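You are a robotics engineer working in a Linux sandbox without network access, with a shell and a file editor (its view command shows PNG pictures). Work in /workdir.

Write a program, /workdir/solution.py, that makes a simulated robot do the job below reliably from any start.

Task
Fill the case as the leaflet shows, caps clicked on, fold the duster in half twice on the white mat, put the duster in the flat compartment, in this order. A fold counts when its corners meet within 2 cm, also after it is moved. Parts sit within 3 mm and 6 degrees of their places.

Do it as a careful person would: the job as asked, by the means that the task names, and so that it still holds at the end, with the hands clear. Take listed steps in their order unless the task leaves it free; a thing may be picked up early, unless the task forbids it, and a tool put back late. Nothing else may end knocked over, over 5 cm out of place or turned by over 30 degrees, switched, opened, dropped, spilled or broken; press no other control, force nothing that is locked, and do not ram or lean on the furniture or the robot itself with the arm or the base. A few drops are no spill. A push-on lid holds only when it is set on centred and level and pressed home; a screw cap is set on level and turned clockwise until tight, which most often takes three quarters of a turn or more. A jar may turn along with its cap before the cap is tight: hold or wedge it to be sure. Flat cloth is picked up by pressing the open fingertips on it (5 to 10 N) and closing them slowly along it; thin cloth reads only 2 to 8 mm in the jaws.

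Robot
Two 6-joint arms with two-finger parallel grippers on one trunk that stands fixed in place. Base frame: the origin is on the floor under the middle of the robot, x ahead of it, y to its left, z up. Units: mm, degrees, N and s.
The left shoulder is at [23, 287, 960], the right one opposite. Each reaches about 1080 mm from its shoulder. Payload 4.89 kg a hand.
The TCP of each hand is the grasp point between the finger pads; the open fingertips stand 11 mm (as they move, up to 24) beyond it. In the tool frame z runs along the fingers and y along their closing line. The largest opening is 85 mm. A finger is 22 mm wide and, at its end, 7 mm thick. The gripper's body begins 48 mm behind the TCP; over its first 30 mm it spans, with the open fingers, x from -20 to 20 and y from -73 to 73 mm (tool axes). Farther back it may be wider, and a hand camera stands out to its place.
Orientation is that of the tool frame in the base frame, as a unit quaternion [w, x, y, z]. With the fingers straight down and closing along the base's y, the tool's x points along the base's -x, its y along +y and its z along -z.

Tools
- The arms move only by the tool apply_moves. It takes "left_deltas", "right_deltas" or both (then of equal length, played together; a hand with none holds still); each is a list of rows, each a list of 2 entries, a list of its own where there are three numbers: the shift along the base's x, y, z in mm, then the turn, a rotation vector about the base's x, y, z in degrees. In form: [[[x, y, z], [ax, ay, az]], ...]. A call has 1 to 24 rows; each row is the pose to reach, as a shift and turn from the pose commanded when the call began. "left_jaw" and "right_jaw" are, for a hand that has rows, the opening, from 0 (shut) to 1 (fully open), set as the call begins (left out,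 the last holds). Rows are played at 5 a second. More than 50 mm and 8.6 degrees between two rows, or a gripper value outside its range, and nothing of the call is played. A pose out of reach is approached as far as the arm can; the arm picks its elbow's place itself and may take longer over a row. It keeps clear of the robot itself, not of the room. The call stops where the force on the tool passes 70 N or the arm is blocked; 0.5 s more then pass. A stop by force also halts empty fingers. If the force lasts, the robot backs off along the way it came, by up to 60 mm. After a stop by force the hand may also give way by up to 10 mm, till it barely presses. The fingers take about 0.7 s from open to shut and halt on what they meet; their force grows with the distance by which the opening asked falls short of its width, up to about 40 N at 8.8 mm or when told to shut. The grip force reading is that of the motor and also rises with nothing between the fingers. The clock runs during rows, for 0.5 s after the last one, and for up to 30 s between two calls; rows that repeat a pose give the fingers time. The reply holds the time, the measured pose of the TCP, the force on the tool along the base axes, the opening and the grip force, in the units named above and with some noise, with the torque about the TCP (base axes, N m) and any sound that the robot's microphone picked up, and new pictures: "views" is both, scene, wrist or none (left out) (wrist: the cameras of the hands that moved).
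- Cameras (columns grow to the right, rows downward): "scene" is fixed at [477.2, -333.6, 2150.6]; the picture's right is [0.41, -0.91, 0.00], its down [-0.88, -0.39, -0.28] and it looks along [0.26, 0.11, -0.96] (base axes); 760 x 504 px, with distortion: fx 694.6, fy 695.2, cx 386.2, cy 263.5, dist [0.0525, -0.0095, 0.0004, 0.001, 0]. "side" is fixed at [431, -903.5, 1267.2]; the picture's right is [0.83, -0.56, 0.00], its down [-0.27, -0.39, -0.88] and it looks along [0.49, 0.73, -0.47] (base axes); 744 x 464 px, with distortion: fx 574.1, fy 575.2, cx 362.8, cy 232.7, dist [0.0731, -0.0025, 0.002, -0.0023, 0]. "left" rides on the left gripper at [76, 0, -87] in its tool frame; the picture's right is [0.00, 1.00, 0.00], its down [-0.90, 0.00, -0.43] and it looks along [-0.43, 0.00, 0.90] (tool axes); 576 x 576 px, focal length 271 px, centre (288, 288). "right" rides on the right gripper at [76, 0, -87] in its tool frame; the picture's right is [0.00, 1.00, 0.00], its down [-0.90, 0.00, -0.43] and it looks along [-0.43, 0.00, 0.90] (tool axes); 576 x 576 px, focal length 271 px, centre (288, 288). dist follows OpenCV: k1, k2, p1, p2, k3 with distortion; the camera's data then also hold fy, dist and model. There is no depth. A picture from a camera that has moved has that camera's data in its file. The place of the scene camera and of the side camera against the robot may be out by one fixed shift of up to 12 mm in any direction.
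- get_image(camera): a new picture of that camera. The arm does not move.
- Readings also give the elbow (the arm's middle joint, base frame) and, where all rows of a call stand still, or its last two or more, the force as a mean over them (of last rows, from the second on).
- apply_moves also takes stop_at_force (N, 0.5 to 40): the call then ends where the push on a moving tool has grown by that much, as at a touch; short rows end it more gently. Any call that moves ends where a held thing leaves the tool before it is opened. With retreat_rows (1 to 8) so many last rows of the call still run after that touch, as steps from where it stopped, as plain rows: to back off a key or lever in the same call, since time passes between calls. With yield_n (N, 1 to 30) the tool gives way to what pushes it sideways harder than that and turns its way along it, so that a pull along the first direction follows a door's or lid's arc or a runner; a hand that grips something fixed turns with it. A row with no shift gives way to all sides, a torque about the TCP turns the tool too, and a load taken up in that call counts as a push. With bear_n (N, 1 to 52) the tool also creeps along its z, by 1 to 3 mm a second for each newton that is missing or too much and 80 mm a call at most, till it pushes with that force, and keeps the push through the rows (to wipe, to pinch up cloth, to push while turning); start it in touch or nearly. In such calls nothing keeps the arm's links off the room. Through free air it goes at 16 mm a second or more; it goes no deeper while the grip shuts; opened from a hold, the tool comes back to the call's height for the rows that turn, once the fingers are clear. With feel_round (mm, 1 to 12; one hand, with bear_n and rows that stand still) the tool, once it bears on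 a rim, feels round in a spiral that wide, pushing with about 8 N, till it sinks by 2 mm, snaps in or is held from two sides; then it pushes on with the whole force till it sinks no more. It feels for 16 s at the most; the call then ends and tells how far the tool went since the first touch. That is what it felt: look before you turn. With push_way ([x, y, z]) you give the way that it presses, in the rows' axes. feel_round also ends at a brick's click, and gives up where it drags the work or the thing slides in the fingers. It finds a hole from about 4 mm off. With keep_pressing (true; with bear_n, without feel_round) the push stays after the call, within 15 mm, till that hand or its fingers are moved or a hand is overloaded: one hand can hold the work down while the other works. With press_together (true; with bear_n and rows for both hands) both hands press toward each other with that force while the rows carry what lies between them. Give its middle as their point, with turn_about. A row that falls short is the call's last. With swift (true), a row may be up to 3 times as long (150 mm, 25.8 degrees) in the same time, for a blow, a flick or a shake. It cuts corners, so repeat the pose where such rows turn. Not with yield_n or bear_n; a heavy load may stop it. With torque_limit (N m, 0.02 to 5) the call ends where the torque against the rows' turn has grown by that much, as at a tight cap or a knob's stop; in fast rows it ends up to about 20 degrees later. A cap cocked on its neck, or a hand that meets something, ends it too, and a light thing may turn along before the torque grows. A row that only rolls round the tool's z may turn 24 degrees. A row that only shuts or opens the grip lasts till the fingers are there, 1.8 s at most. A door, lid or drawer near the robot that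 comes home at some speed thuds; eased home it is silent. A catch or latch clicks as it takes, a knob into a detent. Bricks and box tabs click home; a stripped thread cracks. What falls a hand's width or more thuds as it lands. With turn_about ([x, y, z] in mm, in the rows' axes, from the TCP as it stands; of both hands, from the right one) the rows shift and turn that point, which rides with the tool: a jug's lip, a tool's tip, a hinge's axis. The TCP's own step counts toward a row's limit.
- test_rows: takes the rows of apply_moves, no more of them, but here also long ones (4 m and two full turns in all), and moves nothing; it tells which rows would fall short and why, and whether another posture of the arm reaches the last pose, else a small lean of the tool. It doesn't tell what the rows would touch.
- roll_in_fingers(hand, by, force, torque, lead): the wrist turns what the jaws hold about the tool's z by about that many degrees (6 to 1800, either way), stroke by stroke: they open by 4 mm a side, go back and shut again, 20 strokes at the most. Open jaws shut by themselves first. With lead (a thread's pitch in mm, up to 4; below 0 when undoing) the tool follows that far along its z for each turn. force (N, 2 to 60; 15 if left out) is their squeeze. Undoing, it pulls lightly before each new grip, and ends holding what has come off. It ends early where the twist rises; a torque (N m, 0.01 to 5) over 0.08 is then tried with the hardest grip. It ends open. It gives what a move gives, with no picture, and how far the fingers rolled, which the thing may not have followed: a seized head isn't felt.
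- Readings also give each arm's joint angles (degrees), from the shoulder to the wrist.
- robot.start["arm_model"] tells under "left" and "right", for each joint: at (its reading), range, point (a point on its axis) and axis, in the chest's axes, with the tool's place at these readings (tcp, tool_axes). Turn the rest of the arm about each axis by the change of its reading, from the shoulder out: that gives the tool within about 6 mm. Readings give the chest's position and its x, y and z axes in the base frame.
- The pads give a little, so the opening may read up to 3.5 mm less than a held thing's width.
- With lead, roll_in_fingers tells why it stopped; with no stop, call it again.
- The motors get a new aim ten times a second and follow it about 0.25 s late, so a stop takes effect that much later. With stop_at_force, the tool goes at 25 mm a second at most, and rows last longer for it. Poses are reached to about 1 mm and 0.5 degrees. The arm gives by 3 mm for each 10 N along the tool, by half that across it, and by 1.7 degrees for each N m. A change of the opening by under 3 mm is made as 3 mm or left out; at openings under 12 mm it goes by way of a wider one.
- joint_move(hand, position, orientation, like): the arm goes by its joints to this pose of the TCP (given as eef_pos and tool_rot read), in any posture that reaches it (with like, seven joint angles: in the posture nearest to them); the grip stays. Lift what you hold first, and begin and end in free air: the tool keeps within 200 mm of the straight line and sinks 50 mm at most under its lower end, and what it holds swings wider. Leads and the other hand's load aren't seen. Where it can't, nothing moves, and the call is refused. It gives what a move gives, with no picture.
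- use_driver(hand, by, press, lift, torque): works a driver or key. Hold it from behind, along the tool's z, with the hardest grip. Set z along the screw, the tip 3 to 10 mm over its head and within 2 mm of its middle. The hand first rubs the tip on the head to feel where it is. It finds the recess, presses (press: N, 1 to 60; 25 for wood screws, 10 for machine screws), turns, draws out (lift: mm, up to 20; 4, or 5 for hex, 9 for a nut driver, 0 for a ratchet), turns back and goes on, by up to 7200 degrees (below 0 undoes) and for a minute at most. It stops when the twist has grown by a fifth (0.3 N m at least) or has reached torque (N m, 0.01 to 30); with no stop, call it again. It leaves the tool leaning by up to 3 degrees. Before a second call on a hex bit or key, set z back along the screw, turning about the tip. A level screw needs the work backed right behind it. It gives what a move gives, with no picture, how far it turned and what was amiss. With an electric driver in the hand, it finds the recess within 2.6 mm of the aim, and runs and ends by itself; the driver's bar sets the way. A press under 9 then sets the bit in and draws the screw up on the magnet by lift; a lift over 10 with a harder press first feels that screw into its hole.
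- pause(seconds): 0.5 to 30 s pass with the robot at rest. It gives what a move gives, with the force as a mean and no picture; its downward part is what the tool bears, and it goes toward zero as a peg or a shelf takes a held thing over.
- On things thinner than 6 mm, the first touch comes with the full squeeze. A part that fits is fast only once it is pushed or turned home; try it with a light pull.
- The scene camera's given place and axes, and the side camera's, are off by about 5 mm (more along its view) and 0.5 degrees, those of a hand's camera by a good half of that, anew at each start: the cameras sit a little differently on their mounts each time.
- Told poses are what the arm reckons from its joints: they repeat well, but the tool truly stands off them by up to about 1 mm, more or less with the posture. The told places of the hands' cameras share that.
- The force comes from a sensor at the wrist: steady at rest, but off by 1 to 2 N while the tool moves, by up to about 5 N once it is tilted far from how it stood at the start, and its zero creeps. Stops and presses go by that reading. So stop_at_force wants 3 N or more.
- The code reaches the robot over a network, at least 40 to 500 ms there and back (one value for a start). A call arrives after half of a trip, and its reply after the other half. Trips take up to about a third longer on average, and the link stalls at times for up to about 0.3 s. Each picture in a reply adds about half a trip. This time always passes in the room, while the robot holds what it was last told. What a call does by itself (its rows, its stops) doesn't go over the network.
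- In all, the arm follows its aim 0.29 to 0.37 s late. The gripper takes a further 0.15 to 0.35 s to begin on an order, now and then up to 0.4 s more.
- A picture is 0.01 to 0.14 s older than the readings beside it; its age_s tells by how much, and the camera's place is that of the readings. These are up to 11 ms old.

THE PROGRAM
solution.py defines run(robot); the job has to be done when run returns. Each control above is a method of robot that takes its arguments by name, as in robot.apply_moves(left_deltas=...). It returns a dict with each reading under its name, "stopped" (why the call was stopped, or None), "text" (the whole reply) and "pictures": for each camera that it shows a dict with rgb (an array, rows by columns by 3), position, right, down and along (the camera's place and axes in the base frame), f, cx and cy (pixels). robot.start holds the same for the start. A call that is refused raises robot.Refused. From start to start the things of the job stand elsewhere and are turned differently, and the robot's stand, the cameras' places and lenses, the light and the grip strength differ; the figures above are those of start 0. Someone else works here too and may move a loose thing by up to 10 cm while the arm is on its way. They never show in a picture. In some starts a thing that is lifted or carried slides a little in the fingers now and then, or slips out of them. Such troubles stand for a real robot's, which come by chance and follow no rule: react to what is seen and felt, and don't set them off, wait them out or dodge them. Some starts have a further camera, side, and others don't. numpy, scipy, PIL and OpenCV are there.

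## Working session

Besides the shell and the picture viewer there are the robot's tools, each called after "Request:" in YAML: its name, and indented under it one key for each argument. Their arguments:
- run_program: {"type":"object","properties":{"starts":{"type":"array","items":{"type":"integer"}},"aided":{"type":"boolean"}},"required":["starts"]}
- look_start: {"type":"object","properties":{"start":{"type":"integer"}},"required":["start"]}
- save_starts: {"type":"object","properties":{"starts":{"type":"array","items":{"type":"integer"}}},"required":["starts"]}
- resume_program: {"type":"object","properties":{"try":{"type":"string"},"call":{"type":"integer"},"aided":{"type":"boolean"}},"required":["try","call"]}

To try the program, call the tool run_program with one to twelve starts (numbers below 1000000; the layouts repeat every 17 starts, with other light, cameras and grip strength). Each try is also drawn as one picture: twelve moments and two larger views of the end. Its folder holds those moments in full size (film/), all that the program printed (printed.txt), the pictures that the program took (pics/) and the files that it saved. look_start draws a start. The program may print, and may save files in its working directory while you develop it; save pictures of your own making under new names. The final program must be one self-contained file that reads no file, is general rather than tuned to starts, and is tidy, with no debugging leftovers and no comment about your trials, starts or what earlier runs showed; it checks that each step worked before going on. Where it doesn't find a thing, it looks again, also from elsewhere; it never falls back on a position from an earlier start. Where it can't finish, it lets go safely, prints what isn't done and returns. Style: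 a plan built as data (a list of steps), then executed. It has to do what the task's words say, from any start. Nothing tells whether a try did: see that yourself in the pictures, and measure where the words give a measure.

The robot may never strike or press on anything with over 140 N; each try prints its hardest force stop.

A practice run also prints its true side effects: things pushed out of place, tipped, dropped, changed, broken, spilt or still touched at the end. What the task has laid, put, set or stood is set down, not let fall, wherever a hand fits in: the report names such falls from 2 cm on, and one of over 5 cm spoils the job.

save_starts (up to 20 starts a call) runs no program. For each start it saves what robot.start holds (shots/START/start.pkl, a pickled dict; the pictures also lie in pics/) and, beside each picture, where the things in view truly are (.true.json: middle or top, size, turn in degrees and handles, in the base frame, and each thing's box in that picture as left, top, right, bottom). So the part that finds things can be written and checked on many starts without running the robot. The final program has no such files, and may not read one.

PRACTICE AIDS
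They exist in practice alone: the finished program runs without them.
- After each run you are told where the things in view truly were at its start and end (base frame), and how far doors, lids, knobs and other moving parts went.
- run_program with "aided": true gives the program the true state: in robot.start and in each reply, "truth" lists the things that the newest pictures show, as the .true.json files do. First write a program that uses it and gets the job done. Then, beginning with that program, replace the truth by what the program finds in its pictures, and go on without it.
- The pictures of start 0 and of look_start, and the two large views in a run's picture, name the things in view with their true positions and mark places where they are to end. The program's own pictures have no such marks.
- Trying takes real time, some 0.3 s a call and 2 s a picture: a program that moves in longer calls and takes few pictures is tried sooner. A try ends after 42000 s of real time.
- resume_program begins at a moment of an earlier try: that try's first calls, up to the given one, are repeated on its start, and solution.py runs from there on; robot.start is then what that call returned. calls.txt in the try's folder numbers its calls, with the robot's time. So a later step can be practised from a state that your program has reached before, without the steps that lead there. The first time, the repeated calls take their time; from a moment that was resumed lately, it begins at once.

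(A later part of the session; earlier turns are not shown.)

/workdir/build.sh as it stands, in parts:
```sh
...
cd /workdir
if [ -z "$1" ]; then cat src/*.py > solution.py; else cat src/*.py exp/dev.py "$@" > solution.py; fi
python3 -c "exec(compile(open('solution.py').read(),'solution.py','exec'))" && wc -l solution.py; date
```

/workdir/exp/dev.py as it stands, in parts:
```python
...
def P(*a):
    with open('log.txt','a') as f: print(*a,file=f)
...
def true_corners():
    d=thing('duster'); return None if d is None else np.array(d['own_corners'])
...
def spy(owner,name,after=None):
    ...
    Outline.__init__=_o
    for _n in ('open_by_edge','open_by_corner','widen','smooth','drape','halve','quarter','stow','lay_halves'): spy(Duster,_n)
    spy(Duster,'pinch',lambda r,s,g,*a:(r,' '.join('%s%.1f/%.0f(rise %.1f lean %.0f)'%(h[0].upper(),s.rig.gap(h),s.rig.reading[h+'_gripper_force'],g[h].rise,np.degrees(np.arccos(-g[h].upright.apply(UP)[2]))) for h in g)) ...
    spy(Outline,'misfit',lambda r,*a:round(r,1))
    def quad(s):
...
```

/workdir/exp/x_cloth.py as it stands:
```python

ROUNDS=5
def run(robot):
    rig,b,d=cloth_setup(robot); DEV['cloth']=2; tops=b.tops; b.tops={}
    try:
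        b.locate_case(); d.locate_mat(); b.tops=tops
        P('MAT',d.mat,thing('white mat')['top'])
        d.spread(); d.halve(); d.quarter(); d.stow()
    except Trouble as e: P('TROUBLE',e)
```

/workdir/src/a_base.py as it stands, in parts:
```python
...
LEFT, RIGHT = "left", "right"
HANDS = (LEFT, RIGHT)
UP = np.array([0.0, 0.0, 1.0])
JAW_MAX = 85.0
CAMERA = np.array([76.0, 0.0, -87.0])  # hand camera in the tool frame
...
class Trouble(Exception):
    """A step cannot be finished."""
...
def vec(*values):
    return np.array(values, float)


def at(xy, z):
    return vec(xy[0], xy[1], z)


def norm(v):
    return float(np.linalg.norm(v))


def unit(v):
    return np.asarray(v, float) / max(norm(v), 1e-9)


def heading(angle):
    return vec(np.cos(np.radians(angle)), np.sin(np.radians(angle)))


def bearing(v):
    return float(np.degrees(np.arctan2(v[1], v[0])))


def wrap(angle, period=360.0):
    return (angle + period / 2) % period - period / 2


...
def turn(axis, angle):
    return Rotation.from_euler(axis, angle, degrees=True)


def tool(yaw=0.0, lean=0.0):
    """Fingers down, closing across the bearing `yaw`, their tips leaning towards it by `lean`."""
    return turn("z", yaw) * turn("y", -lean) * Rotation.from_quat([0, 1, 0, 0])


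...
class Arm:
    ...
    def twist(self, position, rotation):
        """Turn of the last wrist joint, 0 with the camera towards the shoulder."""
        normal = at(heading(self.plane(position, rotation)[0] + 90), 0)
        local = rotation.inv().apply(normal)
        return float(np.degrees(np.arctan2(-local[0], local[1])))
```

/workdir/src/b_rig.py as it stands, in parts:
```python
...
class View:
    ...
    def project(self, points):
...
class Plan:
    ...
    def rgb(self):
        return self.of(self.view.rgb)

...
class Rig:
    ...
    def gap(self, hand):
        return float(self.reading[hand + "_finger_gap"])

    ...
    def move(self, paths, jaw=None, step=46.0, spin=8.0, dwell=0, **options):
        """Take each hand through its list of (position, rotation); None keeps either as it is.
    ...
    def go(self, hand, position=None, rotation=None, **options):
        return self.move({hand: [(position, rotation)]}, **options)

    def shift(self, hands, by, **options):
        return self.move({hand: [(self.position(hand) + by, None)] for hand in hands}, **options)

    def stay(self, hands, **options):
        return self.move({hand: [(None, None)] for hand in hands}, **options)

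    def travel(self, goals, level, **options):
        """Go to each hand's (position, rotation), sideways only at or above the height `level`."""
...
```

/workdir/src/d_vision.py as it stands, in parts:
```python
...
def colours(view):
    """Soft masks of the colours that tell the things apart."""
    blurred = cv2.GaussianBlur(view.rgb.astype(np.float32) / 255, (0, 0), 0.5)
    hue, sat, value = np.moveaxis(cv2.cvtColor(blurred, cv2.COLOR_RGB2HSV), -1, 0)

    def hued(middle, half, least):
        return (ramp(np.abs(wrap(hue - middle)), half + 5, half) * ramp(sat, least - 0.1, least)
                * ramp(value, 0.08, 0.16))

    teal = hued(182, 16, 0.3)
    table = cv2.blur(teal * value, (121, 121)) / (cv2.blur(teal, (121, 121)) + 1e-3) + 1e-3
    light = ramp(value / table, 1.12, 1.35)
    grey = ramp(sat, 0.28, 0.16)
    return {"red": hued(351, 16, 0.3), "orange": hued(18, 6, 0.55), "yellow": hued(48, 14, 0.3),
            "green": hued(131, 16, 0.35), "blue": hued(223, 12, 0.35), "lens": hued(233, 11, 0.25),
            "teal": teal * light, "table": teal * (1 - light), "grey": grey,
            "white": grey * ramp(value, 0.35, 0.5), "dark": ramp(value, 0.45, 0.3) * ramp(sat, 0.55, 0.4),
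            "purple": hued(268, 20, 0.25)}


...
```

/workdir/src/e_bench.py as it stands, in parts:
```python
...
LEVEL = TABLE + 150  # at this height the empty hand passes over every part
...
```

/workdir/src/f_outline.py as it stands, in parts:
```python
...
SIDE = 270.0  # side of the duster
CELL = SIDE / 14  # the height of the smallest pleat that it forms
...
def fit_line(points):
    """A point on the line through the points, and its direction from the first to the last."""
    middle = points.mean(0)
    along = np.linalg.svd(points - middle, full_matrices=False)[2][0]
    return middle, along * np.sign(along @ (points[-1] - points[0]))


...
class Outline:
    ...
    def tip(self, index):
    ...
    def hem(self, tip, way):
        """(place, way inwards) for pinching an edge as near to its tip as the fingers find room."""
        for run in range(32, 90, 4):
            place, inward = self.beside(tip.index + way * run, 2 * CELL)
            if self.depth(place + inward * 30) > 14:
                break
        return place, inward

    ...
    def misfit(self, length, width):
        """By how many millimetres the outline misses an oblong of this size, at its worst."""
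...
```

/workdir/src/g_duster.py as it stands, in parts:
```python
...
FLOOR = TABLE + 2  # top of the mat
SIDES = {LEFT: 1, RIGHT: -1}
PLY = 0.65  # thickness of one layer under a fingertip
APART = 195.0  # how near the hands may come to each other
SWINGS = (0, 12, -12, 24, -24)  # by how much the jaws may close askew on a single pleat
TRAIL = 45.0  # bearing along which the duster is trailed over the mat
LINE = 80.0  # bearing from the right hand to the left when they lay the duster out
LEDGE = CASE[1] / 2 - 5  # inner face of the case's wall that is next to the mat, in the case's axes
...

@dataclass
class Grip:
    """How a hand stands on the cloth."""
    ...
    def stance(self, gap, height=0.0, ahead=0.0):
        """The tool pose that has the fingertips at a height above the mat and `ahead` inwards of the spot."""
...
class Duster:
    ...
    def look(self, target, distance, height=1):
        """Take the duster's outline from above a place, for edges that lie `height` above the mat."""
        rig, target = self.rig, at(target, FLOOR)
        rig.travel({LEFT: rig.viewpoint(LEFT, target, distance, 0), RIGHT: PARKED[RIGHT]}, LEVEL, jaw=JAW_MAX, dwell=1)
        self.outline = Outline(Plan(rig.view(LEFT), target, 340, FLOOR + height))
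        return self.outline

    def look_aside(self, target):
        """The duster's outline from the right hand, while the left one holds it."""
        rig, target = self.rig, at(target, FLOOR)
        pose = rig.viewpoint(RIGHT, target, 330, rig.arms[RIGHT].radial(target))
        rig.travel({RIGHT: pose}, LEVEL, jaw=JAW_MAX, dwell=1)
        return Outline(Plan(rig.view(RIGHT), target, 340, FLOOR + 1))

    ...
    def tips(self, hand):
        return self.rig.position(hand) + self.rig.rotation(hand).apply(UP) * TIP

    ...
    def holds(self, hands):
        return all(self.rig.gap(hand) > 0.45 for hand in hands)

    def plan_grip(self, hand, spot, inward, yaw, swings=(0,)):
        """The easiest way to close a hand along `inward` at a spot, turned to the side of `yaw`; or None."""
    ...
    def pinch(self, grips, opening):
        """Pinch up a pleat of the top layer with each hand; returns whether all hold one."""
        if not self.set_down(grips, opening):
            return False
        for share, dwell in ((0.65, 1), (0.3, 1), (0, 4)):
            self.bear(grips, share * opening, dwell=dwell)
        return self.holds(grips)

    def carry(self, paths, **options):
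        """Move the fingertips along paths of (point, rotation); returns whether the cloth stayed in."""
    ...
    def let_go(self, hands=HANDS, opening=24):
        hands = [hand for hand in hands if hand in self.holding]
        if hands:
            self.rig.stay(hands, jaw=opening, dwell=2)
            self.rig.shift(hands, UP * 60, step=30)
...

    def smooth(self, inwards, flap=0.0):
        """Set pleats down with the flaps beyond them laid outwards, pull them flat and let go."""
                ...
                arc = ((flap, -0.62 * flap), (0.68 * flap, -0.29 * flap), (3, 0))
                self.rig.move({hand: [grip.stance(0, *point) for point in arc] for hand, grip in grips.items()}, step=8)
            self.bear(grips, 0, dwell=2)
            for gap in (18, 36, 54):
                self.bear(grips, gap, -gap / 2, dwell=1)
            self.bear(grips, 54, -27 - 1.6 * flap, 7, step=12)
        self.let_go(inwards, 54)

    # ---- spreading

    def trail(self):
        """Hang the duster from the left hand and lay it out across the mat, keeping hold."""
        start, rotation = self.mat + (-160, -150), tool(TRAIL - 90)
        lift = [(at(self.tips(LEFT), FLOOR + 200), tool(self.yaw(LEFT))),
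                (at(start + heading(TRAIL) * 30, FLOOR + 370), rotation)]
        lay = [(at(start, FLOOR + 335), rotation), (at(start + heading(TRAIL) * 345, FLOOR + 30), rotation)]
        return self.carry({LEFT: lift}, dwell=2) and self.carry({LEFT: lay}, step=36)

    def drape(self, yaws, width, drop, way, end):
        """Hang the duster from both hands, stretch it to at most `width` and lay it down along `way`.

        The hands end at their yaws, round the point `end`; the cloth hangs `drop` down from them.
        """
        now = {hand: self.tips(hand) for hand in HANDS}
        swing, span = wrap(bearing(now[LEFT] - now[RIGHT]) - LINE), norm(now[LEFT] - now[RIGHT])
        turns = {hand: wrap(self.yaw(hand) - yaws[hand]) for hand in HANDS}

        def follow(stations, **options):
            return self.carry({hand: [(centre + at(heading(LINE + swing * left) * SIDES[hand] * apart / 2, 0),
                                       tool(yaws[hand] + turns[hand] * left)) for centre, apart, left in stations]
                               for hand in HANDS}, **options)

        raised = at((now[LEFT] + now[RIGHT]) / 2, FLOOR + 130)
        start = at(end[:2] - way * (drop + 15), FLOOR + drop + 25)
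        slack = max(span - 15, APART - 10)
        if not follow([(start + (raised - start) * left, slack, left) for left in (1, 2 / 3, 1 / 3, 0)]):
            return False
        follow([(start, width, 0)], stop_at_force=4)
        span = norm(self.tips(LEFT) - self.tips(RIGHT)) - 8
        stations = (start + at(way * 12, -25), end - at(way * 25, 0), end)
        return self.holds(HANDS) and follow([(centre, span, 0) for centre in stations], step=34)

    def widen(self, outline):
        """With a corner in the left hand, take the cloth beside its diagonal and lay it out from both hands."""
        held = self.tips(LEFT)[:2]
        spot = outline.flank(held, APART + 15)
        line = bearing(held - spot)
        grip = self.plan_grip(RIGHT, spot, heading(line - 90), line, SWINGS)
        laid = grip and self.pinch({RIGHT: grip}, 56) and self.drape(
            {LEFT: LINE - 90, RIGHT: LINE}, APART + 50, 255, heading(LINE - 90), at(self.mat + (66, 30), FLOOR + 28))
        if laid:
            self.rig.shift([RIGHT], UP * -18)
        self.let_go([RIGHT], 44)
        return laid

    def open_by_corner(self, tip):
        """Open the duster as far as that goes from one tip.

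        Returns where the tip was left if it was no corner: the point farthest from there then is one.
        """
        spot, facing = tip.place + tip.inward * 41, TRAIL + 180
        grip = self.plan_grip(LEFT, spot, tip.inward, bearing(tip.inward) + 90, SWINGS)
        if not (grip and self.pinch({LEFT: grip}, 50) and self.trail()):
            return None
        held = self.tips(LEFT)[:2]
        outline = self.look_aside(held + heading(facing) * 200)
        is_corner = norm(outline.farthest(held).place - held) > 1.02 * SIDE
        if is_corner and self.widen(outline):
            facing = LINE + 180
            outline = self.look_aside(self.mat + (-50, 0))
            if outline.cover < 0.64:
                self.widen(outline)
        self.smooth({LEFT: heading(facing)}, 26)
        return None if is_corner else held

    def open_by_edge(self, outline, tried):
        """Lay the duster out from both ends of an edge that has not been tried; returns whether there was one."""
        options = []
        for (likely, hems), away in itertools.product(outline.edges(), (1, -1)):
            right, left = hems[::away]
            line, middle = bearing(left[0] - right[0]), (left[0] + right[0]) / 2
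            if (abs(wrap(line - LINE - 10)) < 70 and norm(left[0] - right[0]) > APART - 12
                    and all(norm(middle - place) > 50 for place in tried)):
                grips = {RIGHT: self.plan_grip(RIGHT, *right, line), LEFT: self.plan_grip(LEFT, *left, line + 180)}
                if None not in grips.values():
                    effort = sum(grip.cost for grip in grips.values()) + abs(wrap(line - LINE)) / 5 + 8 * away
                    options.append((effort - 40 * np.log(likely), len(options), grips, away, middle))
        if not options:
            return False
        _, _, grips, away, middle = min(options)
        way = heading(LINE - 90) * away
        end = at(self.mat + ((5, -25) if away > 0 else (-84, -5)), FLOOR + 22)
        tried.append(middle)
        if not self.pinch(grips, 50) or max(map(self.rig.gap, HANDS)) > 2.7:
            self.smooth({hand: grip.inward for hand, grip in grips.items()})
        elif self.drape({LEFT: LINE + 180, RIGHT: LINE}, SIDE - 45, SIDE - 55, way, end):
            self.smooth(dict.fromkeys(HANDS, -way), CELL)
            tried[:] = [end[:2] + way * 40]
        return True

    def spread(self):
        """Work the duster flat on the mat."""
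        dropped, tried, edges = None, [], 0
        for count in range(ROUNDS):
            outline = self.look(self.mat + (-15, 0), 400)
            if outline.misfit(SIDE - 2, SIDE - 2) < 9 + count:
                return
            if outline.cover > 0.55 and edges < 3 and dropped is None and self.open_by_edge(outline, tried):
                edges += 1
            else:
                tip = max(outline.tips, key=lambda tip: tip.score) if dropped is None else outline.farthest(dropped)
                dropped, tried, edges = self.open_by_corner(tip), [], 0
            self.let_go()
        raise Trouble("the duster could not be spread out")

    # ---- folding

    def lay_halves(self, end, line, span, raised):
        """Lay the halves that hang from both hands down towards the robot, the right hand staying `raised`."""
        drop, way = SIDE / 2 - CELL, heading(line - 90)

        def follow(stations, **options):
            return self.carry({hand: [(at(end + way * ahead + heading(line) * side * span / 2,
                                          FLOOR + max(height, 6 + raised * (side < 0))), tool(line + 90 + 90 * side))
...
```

```bash
cd /workdir && cat src/e_bench.py
```

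```text
# ---------------------------------------------------------------- filling the case

LEVEL = TABLE + 150  # at this height the empty hand passes over every part
WORKSPACE = (vec(750, -100), vec(600, 800))  # middle and half size of what the arms can reach
YARD = (vec(20, -230), vec(350, 340))  # the same for where parts may stand, in the case's axes
SURVEY = [(-10, -240, 320), (150, -240, 280), (-110, -130, 230), (170, -100, 230), (-80, -390, 230),
          (170, -390, 230), (40, -260, 200), (-170, 20, 260)]
PARKED = {LEFT: (vec(330, 620, 1080), tool(20)), RIGHT: (vec(300, -680, 1080), tool(-30))}
DOWN = [0, 0, -1]


def fingertips(gap):
    """How far the fingertips stand beyond the TCP at an opening."""
    return float(np.sqrt(57.5 ** 2 - (gap / 2 - 5.7) ** 2) - 33)


def hand_shape(gap):
    """The hand as balls (x, y, z, radius) in the tool frame."""
    half, tip = gap / 2, fingertips(gap)
    finger = [(8, half + 3.5, tip - 3, 3.5), (8, half + 4, tip - 13, 4), (8, half + 5, tip - 24, 5),
              (7, half + 7, tip - 35, 7), (8, half + 16, tip - 47, 8), (8, half + 25, tip - 51, 8),
              (8, 58, -68, 10), (10, 12, -58, 10)]
    balls = [(x * i, y * side, z, r) for x, y, z, r in finger for i in (-1, 0, 1) for side in (-1, 1)]
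    balls += [(0, 0, z, 42) for z in (-110, -150, -190)] + [(81, 0, -98, 27), (55, 0, -115, 22)]
    return np.array(balls, float)


class Bench:
    """Moves the parts from the table into the case, with the right hand."""

    def __init__(self, rig):
        self.rig = rig
        self.case = None
        self.loose = []  # (kind's name, place) of what is known to stand on the table
        self.left = {name: kind.count for name, kind in KINDS.items()}
        self.tops = {}  # height reached by each part in the case, cap included
        self.carried = None  # (kind's name, pose at which it was taken)

    # ---- where things are

    def hover(self, position, rotation, level=LEVEL, **options):
        above = at(position, level)
        goal = (above, self.rig.arms[RIGHT].eased(above, rotation, 8))
        return self.rig.travel({RIGHT: goal}, min(level, LEVEL + 40), dwell=1, **options)

    def sight_dots(self, place, height, swing=0.0, beyond=0.0, half=190):
        """(view, dot pixels) with the hand above a place."""
        radial = self.rig.arms[RIGHT].radial(place)
        self.hover(place + heading(radial) * beyond, tool(radial + swing), TABLE + height)
        view = self.rig.view(RIGHT)
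        return view, find_dots(view, place, half)

    def locate_case(self):
        """Find the case, and by its dots how the hand camera sits."""
        rig = self.rig
        rig.travel({LEFT: PARKED[LEFT]}, LEVEL + 100)
        guesses = guess_case(rig.view("scene"), *WORKSPACE)[:1]
        for attempt in range(8):
            if not guesses:
                rig.travel({RIGHT: PARKED[RIGHT]}, LEVEL + 100)
                guesses = guess_case(rig.view("scene"), *WORKSPACE) + [vec(x, -120) for x in (480, 680, 880)]
            sightings = [self.sight_dots(guesses.pop(0) + DOTS["yellow"], 320, half=260)]
            if len(sightings[0][1]) < 3:
                continue
            rough = case_from(*sightings[0])
            middle = rough.place(DOTS["yellow"])
            sightings += [self.sight_dots(middle, *pose) for pose in ((160, -70, -15), (150, 0, 40), (160, 70, -15))]
            mount, pose, misfit = fit_mount(sightings, dot_errors, [*rough.middle, rough.yaw])
            self.case = Case(pose[:2], pose[2])
            if misfit < 2.5 and all(dots for _, dots in sightings):
                rig.mounts[RIGHT] = mount
                return
            guesses.insert(0, self.case.middle)
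        raise Trouble("the case was not found")

    def follow_case(self):
        """Measure the case anew, from elsewhere if need be."""
        view, middle = self.rig.view(RIGHT), self.case.place(DOTS["yellow"])
        dots, level = find_dots(view, middle, 150), self.rig.position(RIGHT)[2] - TABLE
        for height, beyond in ((max(level, 170), -20), (260, -30), (320, 50), (320, -110)):
            if not dots:
                view, dots = self.sight_dots(middle, height, beyond=beyond, half=260)
        if not dots:
            raise Trouble("the case is no longer in sight")
        self.case = case_from(view, dots)

    def notice(self, view):
        """Bring the list of loose parts up to date with a picture; returns those that it shows."""
        masks, shown = colours(view), []
        for name in self.tops:
            view.hide(envelope(name, at(self.case.place(HOLES[name]), BED)))
        reach = 0.95 * (view.position[2] - TABLE)
        for name in (name for name in KINDS if self.left[name]):
            plan, score, seen = likeness(view, masks, name, at(view.position, TABLE), reach)
            places = plan.places()
            local = self.case.local(places)
            seen &= np.linalg.norm(places - view.position[:2], axis=2) < reach
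            score *= seen & (np.abs(local) > CASE / 2 + 5).any(2) & (np.abs(local - YARD[0]) < YARD[1]).all(2)
            known = [place for other, place in self.loose if other == name]
            found = [place for likely, place in plan.peaks(score, 0.3, 36, 8)
                     if likely > 0.62 or any(norm(place - old) < 12 for old in known)][:self.left[name]]
            hidden = [old for old in known if all(norm(old - place) > 30 for place in found)
                      and not (seen & (np.linalg.norm(places - old, axis=2) < 6)).sum() > 24]
            self.loose = [entry for entry in self.loose if entry[0] != name]
            self.loose += [(name, place) for place in (found + hidden)[:self.left[name]]]
            for place in found:
                view.hide(envelope(name, at(place, TABLE)))
                shown.append((name, place))
        return shown

    def survey(self, wanted=None):
        """Look over the table from one place after another, until the wanted part (or all) is known."""
        for x, y, height in SURVEY:
            self.hover(self.case.place((x, y)), tool(0), TABLE + height, jaw=JAW_MAX)
            self.notice(self.rig.view(RIGHT))
            names = [name for name, _ in self.loose]
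            if wanted in names or len(names) == sum(self.left.values()):
                return
        if wanted:
            raise Trouble(f"no {wanted} stands on the table")

    def shows(self, name, hole, floor):
        """Whether the hand's camera finds a part at its place in the case."""
        view, foot = self.rig.view(RIGHT), at(self.case.place(HOLES[hole]), floor)
        _, score, _ = likeness(view, colours(view), name, foot, 40)
        return score[18:23, 18:23].max() > 0.3 and norm(fit_part(view, name, foot) - foot[:2]) < 2.6

    # ---- how the hand fits in

    def columns(self, skip):
        """Everything that stands, but for the thing at `skip`, as rows of (x, y, radius, top)."""
        things = [(name, place, TABLE + KINDS[name].height) for name, place in self.loose]
        things += [(name, self.case.place(HOLES[name]), top) for name, top in self.tops.items()]
        rows = [(0, 0, 0, 0)]
        for name, place, top in things:
            if norm(place - skip) > 12:
                rows += [(*place, 22.5, top - 34), (*place, 5, top)] if name == "blower" else \
                    [(*place, KINDS[name].radius + 2, top)]
        return np.array(rows, float)

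    def clearance(self, position, rotation, gap, target):
        """Least distance of the hand from the other parts, the case and whatever stands behind them."""
        shape = hand_shape(gap)
        balls = position + rotation.apply(shape[:, :3])
        columns = self.columns(target)
        aside = np.linalg.norm(balls[:, None, :2] - columns[:, :2], axis=2) - columns[:, 2]
        parts = np.hypot(np.maximum(aside, 0), np.maximum(balls[:, 2:] - columns[:, 3], 0)).min(1)
        beyond = np.maximum(np.abs(self.case.local(balls)) - CASE / 2, 0)
        case = np.hypot(np.linalg.norm(beyond, axis=1), np.maximum(balls[:, 2] - WALL, 0))
        limit = max(target[0] + 38, self.case.middle[0] + CASE[0] / 2)
        leaflet = limit + 0.33 * (balls[:, 2] - TABLE) - balls[:, 0]
        return float((np.minimum(np.minimum(parts, case), leaflet) - shape[:, 3]).min())

    def hold_pose(self, name, foot, yaw, lean):
        """Tool pose that holds a part whose foot is at the given point."""
        kind, rotation = KINDS[name], tool(yaw, lean)
        tip = fingertips(2 * kind.radius)
        if kind.grip:
            return foot + UP * kind.grip - rotation.apply(UP) * (tip - 13), rotation
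        sine = np.sin(np.radians(lean))
        tips = foot + at(heading(yaw) * 9 * sine, 2 + 11 * abs(sine))
        return tips - rotation.apply(UP) * tip, rotation

    def best_yaw(self, name, foot, lean, gap):
        """(cost, yaw) of the best way to have the hand round a part at this lean."""
        arm, options = self.rig.arms[RIGHT], [(np.inf, 0)]
        for swing in range(-96, 97, 8):
            yaw = arm.radial(foot) + swing
            pose = self.hold_pose(name, foot, yaw, lean)
            if arm.slack(*pose) > 12:
                room = self.clearance(*pose, gap, foot[:2])
                options.append((abs(swing) / 12 + 3 * max(12 - room, 0) + 20 * max(3 - room, 0), yaw))
        return min(options)

    def plan_hold(self, name, source, target):
        """One lean, with a yaw for taking the part and a yaw for setting it down."""
        width = 2 * KINDS[name].radius
        options = []
        for lean in (lean for lean in range(-40, 50, 4) if name != "blower" or abs(lean) >= 28):
            (take, first), (put, second) = (self.best_yaw(name, foot, lean, width + extra)
                                            for foot, extra in ((source, 14), (target, 9)))
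            options.append((take + put + abs(lean) / 2, lean, first, second))
        cost, lean, first, second = min(options)
        if cost == np.inf:
            raise Trouble(f"the {name} is out of reach")
        return lean, first, second

    # ---- moving parts

    def lower(self, position, rotation, by_feel, **options):
        """Go down to a pose, the last millimetres by feel; returns by how much the hand stays above it."""
        if not self.rig.go(RIGHT, position + UP * by_feel, rotation, step=32, dwell=1, **options):
            self.rig.go(RIGHT, position, rotation, stop_at_force=8)
        return self.rig.position(RIGHT)[2] - position[2]

    def holds(self, name):
        """Whether the part is in the jaws; the blower's rubber gives."""
        squeeze = 2 * KINDS[name].radius - self.rig.gap(RIGHT)
        return -2.5 < squeeze < (17 if name == "blower" else 8) and self.rig.reading["right_gripper_force"] > 10

    def let_go(self, name):
        self.rig.stay([RIGHT], jaw=2 * KINDS[name].radius + 9)
        self.carried = None
        self.hover(self.rig.position(RIGHT), self.rig.rotation(RIGHT), LEVEL + 15, step=35)

    def put_back(self):
        """Stand the part in the hand where it was taken from."""
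        name, (position, rotation) = self.carried
        self.hover(position, rotation, position[2] + 125)
        self.lower(position - UP * 8, rotation, 30)
        self.let_go(name)

    def take(self, name, target):
        """Pick a part up; returns the lean and the yaw at which to set it down on the target, or None."""
        rig, kind = self.rig, KINDS[name]
        if name not in dict(self.loose):
            self.survey(name)
        place = dict(self.loose)[name]
        lean, yaw, last_yaw = self.plan_hold(name, at(place, TABLE), target)
        self.hover(*self.hold_pose(name, at(place, TABLE), yaw, lean), LEVEL + 15 * (kind.height > 70), jaw=JAW_MAX)
        view = rig.view(RIGHT)
        near = [seen for other, seen in self.notice(view) if other == name and norm(seen - place) < 20]
        if not near:
            self.loose = [entry for entry in self.loose if entry[1] is not place]
            return None
        place, opening = fit_part(view, name, at(near[0], TABLE)), 2 * kind.radius + 14
        if self.clearance(*self.hold_pose(name, at(place, TABLE), yaw, lean), opening, place) < 3:
            lean, yaw, last_yaw = self.plan_hold(name, at(place, TABLE), target)
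            self.hover(*self.hold_pose(name, at(place, TABLE), yaw, lean), LEVEL + 15)
        position, rotation = self.hold_pose(name, at(place, TABLE), yaw, lean)
        if self.lower(position, rotation, min(kind.height - kind.grip, 30) + 16, jaw=opening) < 3:
            rig.stay([RIGHT], jaw=0)
        self.loose = [entry for entry in self.loose if norm(entry[1] - place) > 20]
        if not self.holds(name):
            self.let_go(name)
            return None
        self.carried = (name, (position, rotation))
        return lean, last_yaw

    def aim(self, name, hole, floor, lean, yaw):
        """Carry the part above its place; returns the pose that has it home, or None if it was lost."""
        for _ in range(3):
            position, rotation = self.hold_pose(name, at(self.case.place(HOLES[hole]), floor), yaw, lean)
            level = max(position[2] - floor + BED + 114, LEVEL)
            self.hover(position, rotation, level)
            if not self.holds(name):
                return None
            self.follow_case()
            foot = at(self.case.place(HOLES[hole]), floor)
            if norm(self.hold_pose(name, foot, yaw, lean)[0] - position) < 8:
                break
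        position, rotation = self.hold_pose(name, foot, yaw, lean)
        if norm(self.rig.position(RIGHT)[:2] - position[:2]) > 10:
            self.hover(position, rotation, level)
        return (position, rotation) if self.holds(name) else None

    def bring(self, name, hole, floor, depth):
        """Fetch a part and lower it until it has gone `depth` mm into or over what takes it."""
        rig = self.rig
        for _ in range(7):
            hold = self.take(name, at(self.case.place(HOLES[hole]), floor))
            for search in (4, 6) if hold else ():
                pose = self.aim(name, hole, floor, *hold)
                if not pose:
                    break
                short = self.lower(pose[0] - UP * 6, pose[1], depth + 18) - 6
                if short > 2.5:
                    found = rig.stay([RIGHT], bear_n=16, feel_round=search, push_way=DOWN)
                    short = rig.position(RIGHT)[2] - pose[0][2] - (depth - 8 if found else 0)
                if short < 2.5 and self.holds(name):
                    return
            if self.carried and self.holds(name):
                self.put_back()
            self.carried = None
        raise Trouble(f"the {name} could not be brought to its place")

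    def confirm(self, name, hole, floor):
        """Whether a part is seen at its place, if need be after a second look from elsewhere."""
        if self.shows(name, hole, floor):
            return True
        place = self.case.place(HOLES[hole])
        self.hover(place - (25, 0), tool(self.rig.arms[RIGHT].radial(place)), LEVEL + 50, jaw=JAW_MAX)
        self.follow_case()
        return self.shows(name, hole, floor)

    def seat(self, name):
        """Stand a part in its hole."""
        for _ in range(3):
            self.bring(name, name, BED, RIM - BED)
            self.let_go(name)
            if self.confirm(name, name, BED):
                self.left[name] -= 1
                self.tops[name] = BED + KINDS[name].height
                return
        raise Trouble(f"the {name} does not sit in its hole")

    def press(self, hole, floor):
        """Push a cap home with the shut fingertips; returns whether it clicked or is down."""
        rig, snaps = self.rig, self.rig.snaps
        top = at(self.case.place(HOLES[hole]), floor + 14)
        for lean in range(0, 50, 4):
            yaw = rig.arms[RIGHT].radial(top)
            tips = top + at(heading(yaw) * 9 * bool(lean), 11 * np.sin(np.radians(lean)))
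            rotation = tool(yaw, lean)
            position = tips - rotation.apply(UP) * TIP
            if rig.arms[RIGHT].slack(position, rotation) > 12:
                break
        self.hover(position, rotation, LEVEL + 15, jaw=0)
        self.lower(position - UP * 4, rotation, 24)
        for force in (35, 52):
            if rig.snaps == snaps:
                rig.stay([RIGHT], bear_n=force, push_way=DOWN, dwell=5)
        down = rig.position(RIGHT)[2] - position[2] < 1
        self.hover(position, rotation, LEVEL + 15, step=35)
        return rig.snaps > snaps or down

    def cap(self, name, hole):
        """Set a cap on a part in the case and click it home."""
        rig, floor = self.rig, self.tops[hole] - OVERLAP
        for _ in range(3):
            snaps = rig.snaps
            self.bring(name, hole, floor, OVERLAP)
            if rig.snaps == snaps:
                rig.shift([RIGHT], UP * -10, step=3, dwell=1)
            self.let_go(name)
            if (rig.snaps > snaps or self.press(hole, floor)) and self.confirm(name, hole, floor):
                self.left[name] -= 1
                self.tops[hole] = floor + KINDS[name].height
                return
        raise Trouble(f"the {name} is not on")
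```

```bash
cd /workdir && cat > tmp/purp.py <<'E'
import glob,cv2,numpy as np
exec(open('src/a_base.py').read()); exec(open('src/c_set.py').read()); exec(open('src/d_vision.py').read())
fs=sorted(glob.glob('runs/005_*/pics/009_right.png')+glob.glob('runs/003_*/pics/01[03]_right.png')+glob.glob('runs/004_*/pics/008_right.png'))
out=[]
for f in fs:
    class V: rgb=cv2.imread(f)[:,:,::-1].copy()
    m=colours(V)['purple']; im=V.rgb[:,:,::-1].copy()
    hsv=cv2.cvtColor(V.rgb.astype(np.float32)/255,cv2.COLOR_RGB2HSV)
    k=m>0.5; b=(abs(hsv[...,0]-222)<14)&(hsv[...,1]>0.35)
    print(f,np.percentile(hsv[k],[5,50,95],axis=0).round(2).T.tolist(),np.percentile(hsv[b][:,0],[5,50,95]).round())
    c,_=cv2.findContours(k.astype(np.uint8),cv2.RETR_LIST,cv2.CHAIN_APPROX_NONE); cv2.drawContours(im,c,-1,(0,255,0),1)
    out.append(im[150:450,150:450])
out+=[out[0]*0]*(10-len(out))
cv2.imwrite('tmp/m.png',np.vstack([np.hstack(out[:5]),np.hstack(out[5:])]))
E
python3 tmp/purp.py; cat tmp/fake_cloth.py; cat tmp/show.py; cat tmp/sum.py
```

```text
runs/003_start1/pics/010_right.png [[264.0, 267.43, 273.0], [0.25, 0.43, 0.54], [0.15, 0.35, 0.49]] [217. 219. 221.]
runs/003_start1/pics/013_right.png [[262.5, 268.57, 275.0], [0.24, 0.4, 0.55], [0.14, 0.24, 0.42]] [217. 219. 221.]
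runs/004_start12/pics/008_right.png [[263.48, 266.4, 270.0], [0.24, 0.36, 0.49], [0.23, 0.43, 0.52]] [214. 220. 222.]
runs/004_start2/pics/008_right.png [[250.0, 277.78, 287.62], [0.22, 0.32, 0.48], [0.19, 0.44, 0.61]] [216. 220. 228.]
runs/004_start4/pics/008_right.png [[270.0, 276.67, 285.52], [0.21, 0.33, 0.5], [0.18, 0.45, 0.56]] [213. 217. 221.]
runs/004_start7/pics/008_right.png [[261.6, 266.67, 272.5], [0.22, 0.35, 0.51], [0.22, 0.39, 0.6]] [215. 219. 221.]
runs/005_start2/pics/009_right.png [[271.91, 276.25, 284.03], [0.27, 0.42, 0.46], [0.36, 0.42, 0.48]] [215. 219. 222.]
runs/005_start4/pics/009_right.png [[268.0, 272.9, 278.71], [0.3, 0.43, 0.5], [0.21, 0.33, 0.38]] [212. 217. 220.]
runs/005_start7/pics/009_right.png [[262.0, 265.88, 269.14], [0.27, 0.43, 0.5], [0.22, 0.39, 0.47]] [215. 219. 221.]
import sys; sys.path.insert(0,'/workdir/tmp')
from fake import *
os.makedirs('/tmp/fk',exist_ok=True); os.chdir('/tmp/fk'); os.system('rm -f /tmp/fk/*')
G={}; exec(compile(open('/workdir/solution.py').read(),'solution.py','exec'),G)
P0=G['Plan']; seq=sys.argv[2:]
class PP(P0):
    def __init__(s,*a,**k):
        f=seq.pop(0) if len(seq)>1 else seq[0]; d=pickle.load(open('/workdir/runs/'+f+'.pkl','rb'))
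        s._rgb=d['rgb'].astype(np.float32); s.seen=d['seen']; s.origin=d['origin']; s.scale=d['scale']; s.view=a[0]
    rgb=property(lambda s:s._rgb)
G['Plan']=PP
G['Bench'].locate_case=lambda s:None; G['Duster'].locate_mat=lambda s:None
G['run'](Fake(int(sys.argv[1])))
import sys,re,glob,os,cv2,numpy as np
N=int(os.environ.get('N',1)); PAT=os.environ.get('PAT','.'); fs=[]
for r in sys.argv[1:]:
  for d in sorted(glob.glob('/workdir/runs/%s*'%r)):
    print('==',d.split('/')[-1]); last=None
    for l in open(d+'/log.txt'):
        l=l.rstrip()
        if l.startswith('#'):
            l=re.sub(r' r=\d+| F\[[-0-9 ]+\]' if not os.environ.get('F') else r' r=\d+','',l); l=re.sub(r'(\d{3})\.\d?',r'\1',l); l=re.sub(r'run1/?','',l); l=re.sub(r' +',' ',l)
            m=re.search(r'\[\[.*\]\]',l)
            if m:
                if m.group()==last: l=l.replace(last,'"')
                last=m.group()
        if re.search(PAT,l): print(l[:220])
    if N: fs+=sorted(glob.glob(d+'/pics/*_%s.png'%os.environ.get('CAM','left')))[-N:]
if fs:
    ims=[cv2.resize(cv2.imread(f)[20:400,60:516],None,fx=1.0,fy=1.0,interpolation=cv2.INTER_CUBIC) for f in fs]
    while len(ims)>3 and len(ims)%3: ims.append(ims[0]*0)
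    cv2.imwrite('/workdir/tmp/m.png',np.vstack([np.hstack(ims[i:i+3]) for i in range(0,len(ims),3)]))
import sys,re,glob,os,subprocess
fs=[]
for r in sys.argv[1:]:
  for d in sorted(glob.glob('/workdir/runs/%s*'%r)):
    print('==',d.split('/')[-1]); out=''; big=False
    for l in open(d+'/log.txt'):
        l=l.rstrip()
        if l.startswith('OUTLINE'):
            w=l.split(); big=float(w[3])>0.85 or folded if 'folded' in dir() else float(w[3])>0.85; out+=' [%s %.2f]'%(w[1],float(w[3]))
        elif 'QUAD' in l and big: out+=re.sub(r', ',',',l.replace('  QUAD sides','').replace('TRUE d ',''))
        elif l.startswith('====='):
            n=l.split()[1]
            if n in('open_by_edge','open_by_corner','halve','quarter','stow','unfold'): out+='\n'+n; folded=n in('halve','quarter','stow')
            elif n!='drape': out+=' '+n
        elif '>> scoop' in l:
            m=re.search(r"\((\w+), '(\w)\w+', ([\d.]+)",l); out+=' %s%s%s'%(m[2].upper(),m[3],'' if m[1]=='True' else '!')
        elif '>> pinch' in l: out+=' '+re.sub(r"[(']True, '|'\)|rise |lean ",'',l.split('pinch')[1]).strip()
        elif '>> misfit' in l and big: out+=' mis'+l.split()[-1]
        elif 'TROUB' in l or l.startswith('NOTE'): out+='\n'+l
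        elif l.startswith('#') and ('STOP' in l and not re.search(r'hand\): force$',l) or 'would' in l or 'short' in l): out+=' <<%s %s>>'%(l.split()[0],l[l.find('STOP'):][:90])
    print(out); folded=False
    fs+=sorted(glob.glob(d+'/o*.png'))[-int(os.environ.get('N',99)):]
if os.environ.get('N')!='0': subprocess.run(['python3','/workdir/tmp/mont.py','/workdir/tmp/m.png',os.environ.get('C','7'),os.environ.get('S','0.4')]+fs)
```

View /workdir/tmp/m.png

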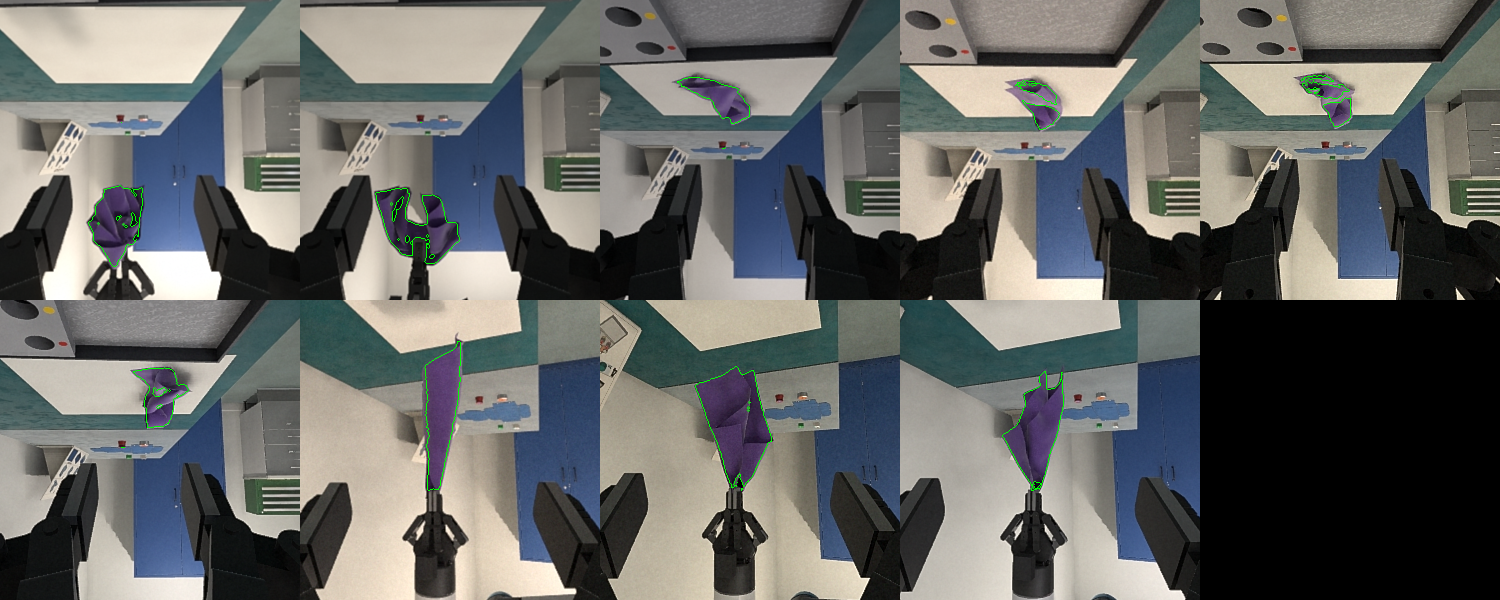

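```bash
cd /workdir && cp src/g_duster.py exp/old2_g_duster.py && cp src/f_outline.py exp/old2_f_outline.py && cat tmp/fake.py | head -80 && python3 - <<'E'
import re
s=open('src/d_vision.py').read()
s=s.replace('''"purple": hued(268, 20, 0.25)}''','''"purple": hued(278, 33, 0.22)}''')
open('src/d_vision.py','w').write(s)

s=open('src/f_outline.py').read()
s+='''

class Dangle:
    """The lowest end of the hanging duster, carved out of space by pictures from several sides."""

    def __init__(self, views, top):
        points = top + np.mgrid[-120:121:2.5, -120:121:2.5, -410:-90:2.5].reshape(3, -1).T
        for view in views:
            mask = cv2.dilate((colours(view)["purple"] > 0.4) * view.free, np.ones((5, 5)))
            column, row = np.clip(view.project(points).round().astype(int), 0, len(mask) - 1).T
            points = points[mask[row, column] > 0]
        if len(points) < 200:
            raise Trouble("the duster does not hang from the hand")
        above = points[:, 2] - np.sort(points[:, 2])[3]
        self.end = points[above < 5].mean(0)
        slab = points[(np.abs(above - 22) < 6) & (np.linalg.norm(points - self.end, axis=1) < 50)]
        self.hold = slab.mean(0)
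        sights = np.array([bearing(self.hold - view.position) for view in views])
        widths = np.ptp(slab[:, :2] @ heading(sights + 90), axis=0) - 7
        bearings = np.arange(-90, 90, 5)
        shares = np.abs(np.sin(np.radians(bearings[:, None] - sights)))
        sizes = np.clip(shares @ widths / (shares ** 2).sum(1), 20, 55)
        self.bearing = bearings[((shares * sizes[:, None] - widths) ** 2).sum(1).argmin()]  # of the end's face
        self.widths = widths
        self.length = norm(top - self.end)
'''
open('src/f_outline.py','w').write(s)

s=open('src/g_duster.py').read()
a=s.index('    # ---- spreading'); b=s.index('    def drape(')
s=s[:a]+'''    # ---- spreading

    def pluck(self, outline):
        """Take the heap by its top with the left hand, and hang it up."""
        rig, arm = self.rig, self.rig.arms[LEFT]
        places = outline.middle + np.mgrid[-90:91:6, -90:91:6].reshape(2, -1).T
        spot = max(places, key=outline.depth)
        across = heading(bearing(fit_line(outline.points)[1]) + 90)
        grip = self.plan_grip(LEFT, spot, across, arm.radial(spot), SWINGS)
        rig.travel({LEFT: grip.stance(56, 80)}, LEVEL, jaw=56)
        for height in (28, 12) * (outline.cover < 0.3):
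            rig.go(LEFT, *grip.stance(0, height), jaw=56, step=20, dwell=1)
            rig.stay([LEFT], jaw=0, dwell=2)
            if self.holds([LEFT]):
                break
        else:
            self.pinch({LEFT: grip}, 56)
        self.holding.add(LEFT)
        return (self.carry({LEFT: [(at(spot, FLOOR + 330), grip.upright)]})
                and self.carry({LEFT: [(HANGER, aloft(LEFT, 20, 0, 0))]}))

    def inspect(self, hand):
        """Look at what hangs from the other hand."""
        rig, top, views = self.rig, self.tips(OTHER[hand]), []
        for sight in (-12, 28, 68):
            rotation = aloft(hand, 14 + sight / 2, 0, 0)
            position = top - at(heading(-SIDES[hand] * sight) * 270, 310) - rotation.apply(CAMERA)
            rig.go(hand, position, rotation, jaw=JAW_MAX, dwell=1 if views else 8)
            views.append(rig.view(hand))
        return Dangle(views, top)

    def catch(self, hand, dangle):
        """Take the hanging duster's lowest corner by its faces, from below."""
        rig = self.rig
        rotation = aloft(hand, np.clip(22 + wrap(-SIDES[hand] * dangle.bearing - 22, 180), -15, 60), 45, 0)
        along = rotation.apply(UP)
        position = dangle.hold - along * 12
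        rig.move({hand: [(position - at(unit(along[:2]) * 120, 50), rotation), (position - along * 70, rotation)]}, jaw=70)
        rig.go(hand, position, rotation, step=24, dwell=1)
        for opening, dwell in ((25, 1), (0, 3)):
            rig.stay([hand], jaw=opening, dwell=dwell)
        if self.holds([hand]):
            self.holding.add(hand)
        return self.holds([hand])

    def wheel(self, lower, angles, span):
        """Turn the hands round each other, with the duster between them; at 180 they have changed places."""
        paths = {hand: [] for hand in HANDS}
        for hand, angle in itertools.product(HANDS, angles):
            phase = angle if hand == lower else 180 - angle
            radial = vec(0, SIDES[hand] * np.sin(np.radians(phase)), -np.cos(np.radians(phase)))
            attitude = (np.interp(phase, (0, 90, 180), values) for values in ((22, 35, 20), (45, 0, -20), (0, 90, 165)))
            yaw, pitch, roll = attitude
            roll *= hand == lower or abs(self.rig.arms[hand].twist(self.rig.position(hand), self.rig.rotation(hand))) > 90
            paths[hand].append((HANGER + (radial - UP) * span / 2, aloft(hand, yaw, pitch, roll)))
        return self.carry(paths)

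    def hang_by_diagonal(self):
        """Pass the duster from hand to hand by its lowest end, until two opposite corners are held."""
        hand, cornered = RIGHT, False
        for _ in range(6):
            dangle = self.inspect(hand)
            if not self.catch(hand, dangle):
                continue
            span = norm(self.tips(LEFT) - self.tips(RIGHT)) - 12
            if cornered and span > 1.05 * SIDE:
                return self.wheel(hand, (15, 30, 45, 60, 75, 90), span) and span
            if not self.wheel(hand, range(15, 181, 15), span):
                return False
            hand, cornered = OTHER[hand], True
            self.rig.stay([hand], jaw=60, dwell=2)
            self.rig.shift([hand], self.rig.rotation(hand).apply(UP) * -110)
            self.holding.discard(hand)
        return False

    def lay_triangle(self, span):
        """Lay the duster down from its diagonal, with both free corners towards the robot."""
        def follow(stations, **options):
            return self.carry({hand: [(at(self.mat + (ahead, 28 + side * span / 2), FLOOR + height),
                                       turn("y", -pitch) * tool(-90 * side, 30)) for ahead, height, pitch in stations]
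                               for hand, side in SIDES.items()}, **options)

        return (follow([(-150, 330, 45), (-150, 205, 30)], dwell=3)
                and follow([(-140, 175, 25), (30, 22, 0), (50, 14, 0)], step=30))

    def unfurl(self, outline):
        span = self.pluck(outline) and self.hang_by_diagonal()
        if not (span and self.lay_triangle(span)):
            return
        self.let_go([RIGHT], 30)
        held = self.tips(LEFT)[:2]
        outline = self.look_aside(self.mat + (-50, 20))
        apex = outline.tip(int(np.argmin(outline.points @ heading(0))))
        spot, inward = outline.hem(apex, -1)
        line = bearing(held - spot)
        grip = self.plan_grip(RIGHT, spot, inward, line)
        if grip and self.pinch({RIGHT: grip}, 50):
            way = heading(LINE + 90)
            if self.drape({LEFT: LINE + 180, RIGHT: LINE}, SIDE - 35, SIDE - 25, way, at(self.mat + (-105, 15), FLOOR + 22)):
                self.rig.shift([LEFT], at(way * 22, 0))
                self.let_go([LEFT], 40)
                self.smooth({RIGHT: -way}, CELL)

'''+s[b:]
a=s.index('    def widen('); b=s.index('    def open_by_edge(')
s=s[:a]+s[b:]
a=s.index('    def spread('); b=s.index('    # ---- folding')
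s=s[:a]+'''    def spread(self):
        """Work the duster flat on the mat."""
        tried, edges = [], 0
        for count in range(ROUNDS):
            outline = self.look(self.mat + (-15, 0), 400)
            if outline.misfit(SIDE - 2, SIDE - 2) < 9 + count:
                return
            if outline.cover > 0.6 and edges < 3 and self.open_by_edge(outline, tried):
                edges += 1
            else:
                self.unfurl(outline)
                tried, edges = [], 0
            self.let_go()
        raise Trouble("the duster could not be spread out")

'''+s[b:]
s=s.replace('''TRAIL = 45.0  # bearing along which the duster is trailed over the mat
''','''HANGER = vec(740, 0, 1520)  # where the duster is hung up to be passed from hand to hand
''').replace('''PLY = 0.65''','''OTHER = {LEFT: RIGHT, RIGHT: LEFT}
PLY = 0.65''').replace('''@dataclass
class Grip:''','''def aloft(hand, yaw, pitch, roll):
    """A hand that points ahead, by `yaw` towards the other hand's side and by `pitch` upwards."""
    return tool(-SIDES[hand] * yaw, 90 + pitch) * turn("z", SIDES[hand] * roll)


@dataclass
class Grip:''')
open('src/g_duster.py','w').write(s)

s=open('exp/dev.py').read()
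s=s.replace("('open_by_edge','open_by_corner','widen','smooth','drape','halve','quarter','stow','lay_halves')","('open_by_edge','unfurl','lay_triangle','smooth','drape','halve','quarter','stow','lay_halves')")
s=s.replace("np.degrees(np.arccos(-g[h].upright.apply(UP)[2]))","np.degrees(np.arccos(min(1,-g[h].upright.apply(UP)[2])))")
s=s.replace("    spy(Outline,'misfit'","""    _di=Dangle.__init__
    def _d(s,views,top):
        name='o%03d'%DEV['n']; C=true_corners(); pickle.dump(dict(views=[v.__dict__ for v in views],top=top,true=C),open('d%03d.pkl'%DEV['n'],'wb'))
        ims=[v.rgb[:,:,::-1].copy() for v in views]
        try:
            _di(s,views,top)
            for v,im in zip(views,ims):
                cv2.circle(im,tuple(v.project(s.hold).round().astype(int).tolist()),2,(0,255,0),-1)
                cv2.line(im,*[tuple(v.project(s.hold+at(heading(s.bearing)*k,0)).round().astype(int).tolist()) for k in (-22,22)],(0,255,255),1)
            P('DANGLE',name,'len %.0f'%s.length,'end',(s.end-top).round(),'hold',(s.hold-s.end).round(),'bearing',s.bearing,'widths',s.widths.round(),'' if C is None else 'true %d %s'%(np.linalg.norm(C-s.end,axis=1).argmin(),(C[np.linalg.norm(C-s.end,axis=1).argmin()]-s.end).round()))
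        finally:
            cuts=[]
            for v,im in zip(views,ims):
                for c in ([] if C is None else C): cv2.circle(im,tuple(v.project(c).round().astype(int).tolist()),3,(0,0,255),1)
                x=int(np.clip(v.project(top-UP*300)[0],97,479)); cuts.append(im[:520,x-97:x+97][::-1,::-1])
            cv2.imwrite(name+'.png',np.hstack(cuts))
    Dangle.__init__=_d
    spy(Duster,'catch',lambda r,s,h,d:(r,'%s%.1f/%.0f'%(h[0].upper(),s.rig.gap(h),s.rig.reading[h+'_gripper_force']),None if true_corners() is None else min((s.rig.rotation(h).inv().apply(c-s.rig.position(h)).round().tolist() for c in true_corners()),key=norm)))
    spy(Duster,'pluck',lambda r,s,o:(r,'L%.1f/%.0f'%(s.rig.gap(LEFT),s.rig.reading['left_gripper_force'])))
    spy(Outline,'misfit'""")
open('exp/dev.py','w').write(s)

s=open('tmp/sum.py').read()
s=s.replace("'open_by_corner','halve'","'unfurl','halve'").replace("        elif '>> pinch' in l:","        elif l.startswith('DANGLE') or '>> catch' in l or '>> pluck' in l: out+=('\\n  ' if l[0]=='D' else ' ')+re.sub(r' +',' ',l.replace('DANGLE','').replace('>>','').replace('.0','').replace('. ',' ').replace('.]',']'))\n        elif '>> pinch' in l:")
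open('tmp/sum.py','w').write(s)
E
sed -i 's/ROUNDS=5/ROUNDS=2/' exp/x_cloth.py; ./build.sh exp/x_cloth.py
```

```text
# kinematic stand-in for the robot: checks row limits and catches crashes before a real try
import pickle, json, sys, os, numpy as np
from scipy.spatial.transform import Rotation as Ro
class Fake:
    class Refused(Exception): pass
    def __init__(s,i):
        s.start=pickle.load(open(f'/workdir/shots/{i}/start.pkl','rb')); s.r=dict(s.start)
        s.start['truth']=json.load(open(f'/workdir/shots/{i}/pics/000_scene.true.json'))['things']
    def apply_moves(s,**a):
        r=dict(s.r); r['text']=''; r['stopped']=None
        for h in('left','right'):
            if h+'_deltas' not in a: continue
            D=np.array(a[h+'_deltas']); assert len(D)<=24
            Z=np.concatenate([np.zeros((1,2,3)),D]); k=3 if a.get('swift') else 1
            assert np.linalg.norm(np.diff(Z[:,0],axis=0),axis=1).max()<=50*k
            R=Ro.from_rotvec(Z[:,1],degrees=True); assert np.degrees((R[1:]*R[:-1].inv()).magnitude()).max()<=8.6*k
            r[h+'_eef_pos']=(np.array(r[h+'_eef_pos'])+D[-1,0]).round(1); q=r[h+'_tool_rot']; q=(R[-1]*Ro.from_quat([*q[1:],q[0]])).as_quat(); r[h+'_tool_rot']=[q[3],*q[:3]]
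            if h+'_jaw' in a: r[h+'_finger_gap']=max(1.6,85*a[h+'_jaw'])
            r['t']+=len(D)/5/(1+('left_deltas' in a and 'right_deltas' in a))
        r['t']+=.8; s.r=r; return r
    def get_image(s,camera):
        r=dict(s.r); r['pictures']={camera:s.start['pictures']['scene']}; return r
    def pause(s,seconds): return s.r
if __name__=='__main__':
    os.makedirs('/tmp/fk',exist_ok=True); os.chdir('/tmp/fk'); os.system('rm -f /tmp/fk/*')
    G={}; exec(compile(open('/workdir/solution.py').read(),'solution.py','exec'),G)
    for i in sys.argv[1:]: G['run'](Fake(int(i)))
1716 solution.py
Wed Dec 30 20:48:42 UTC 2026
```

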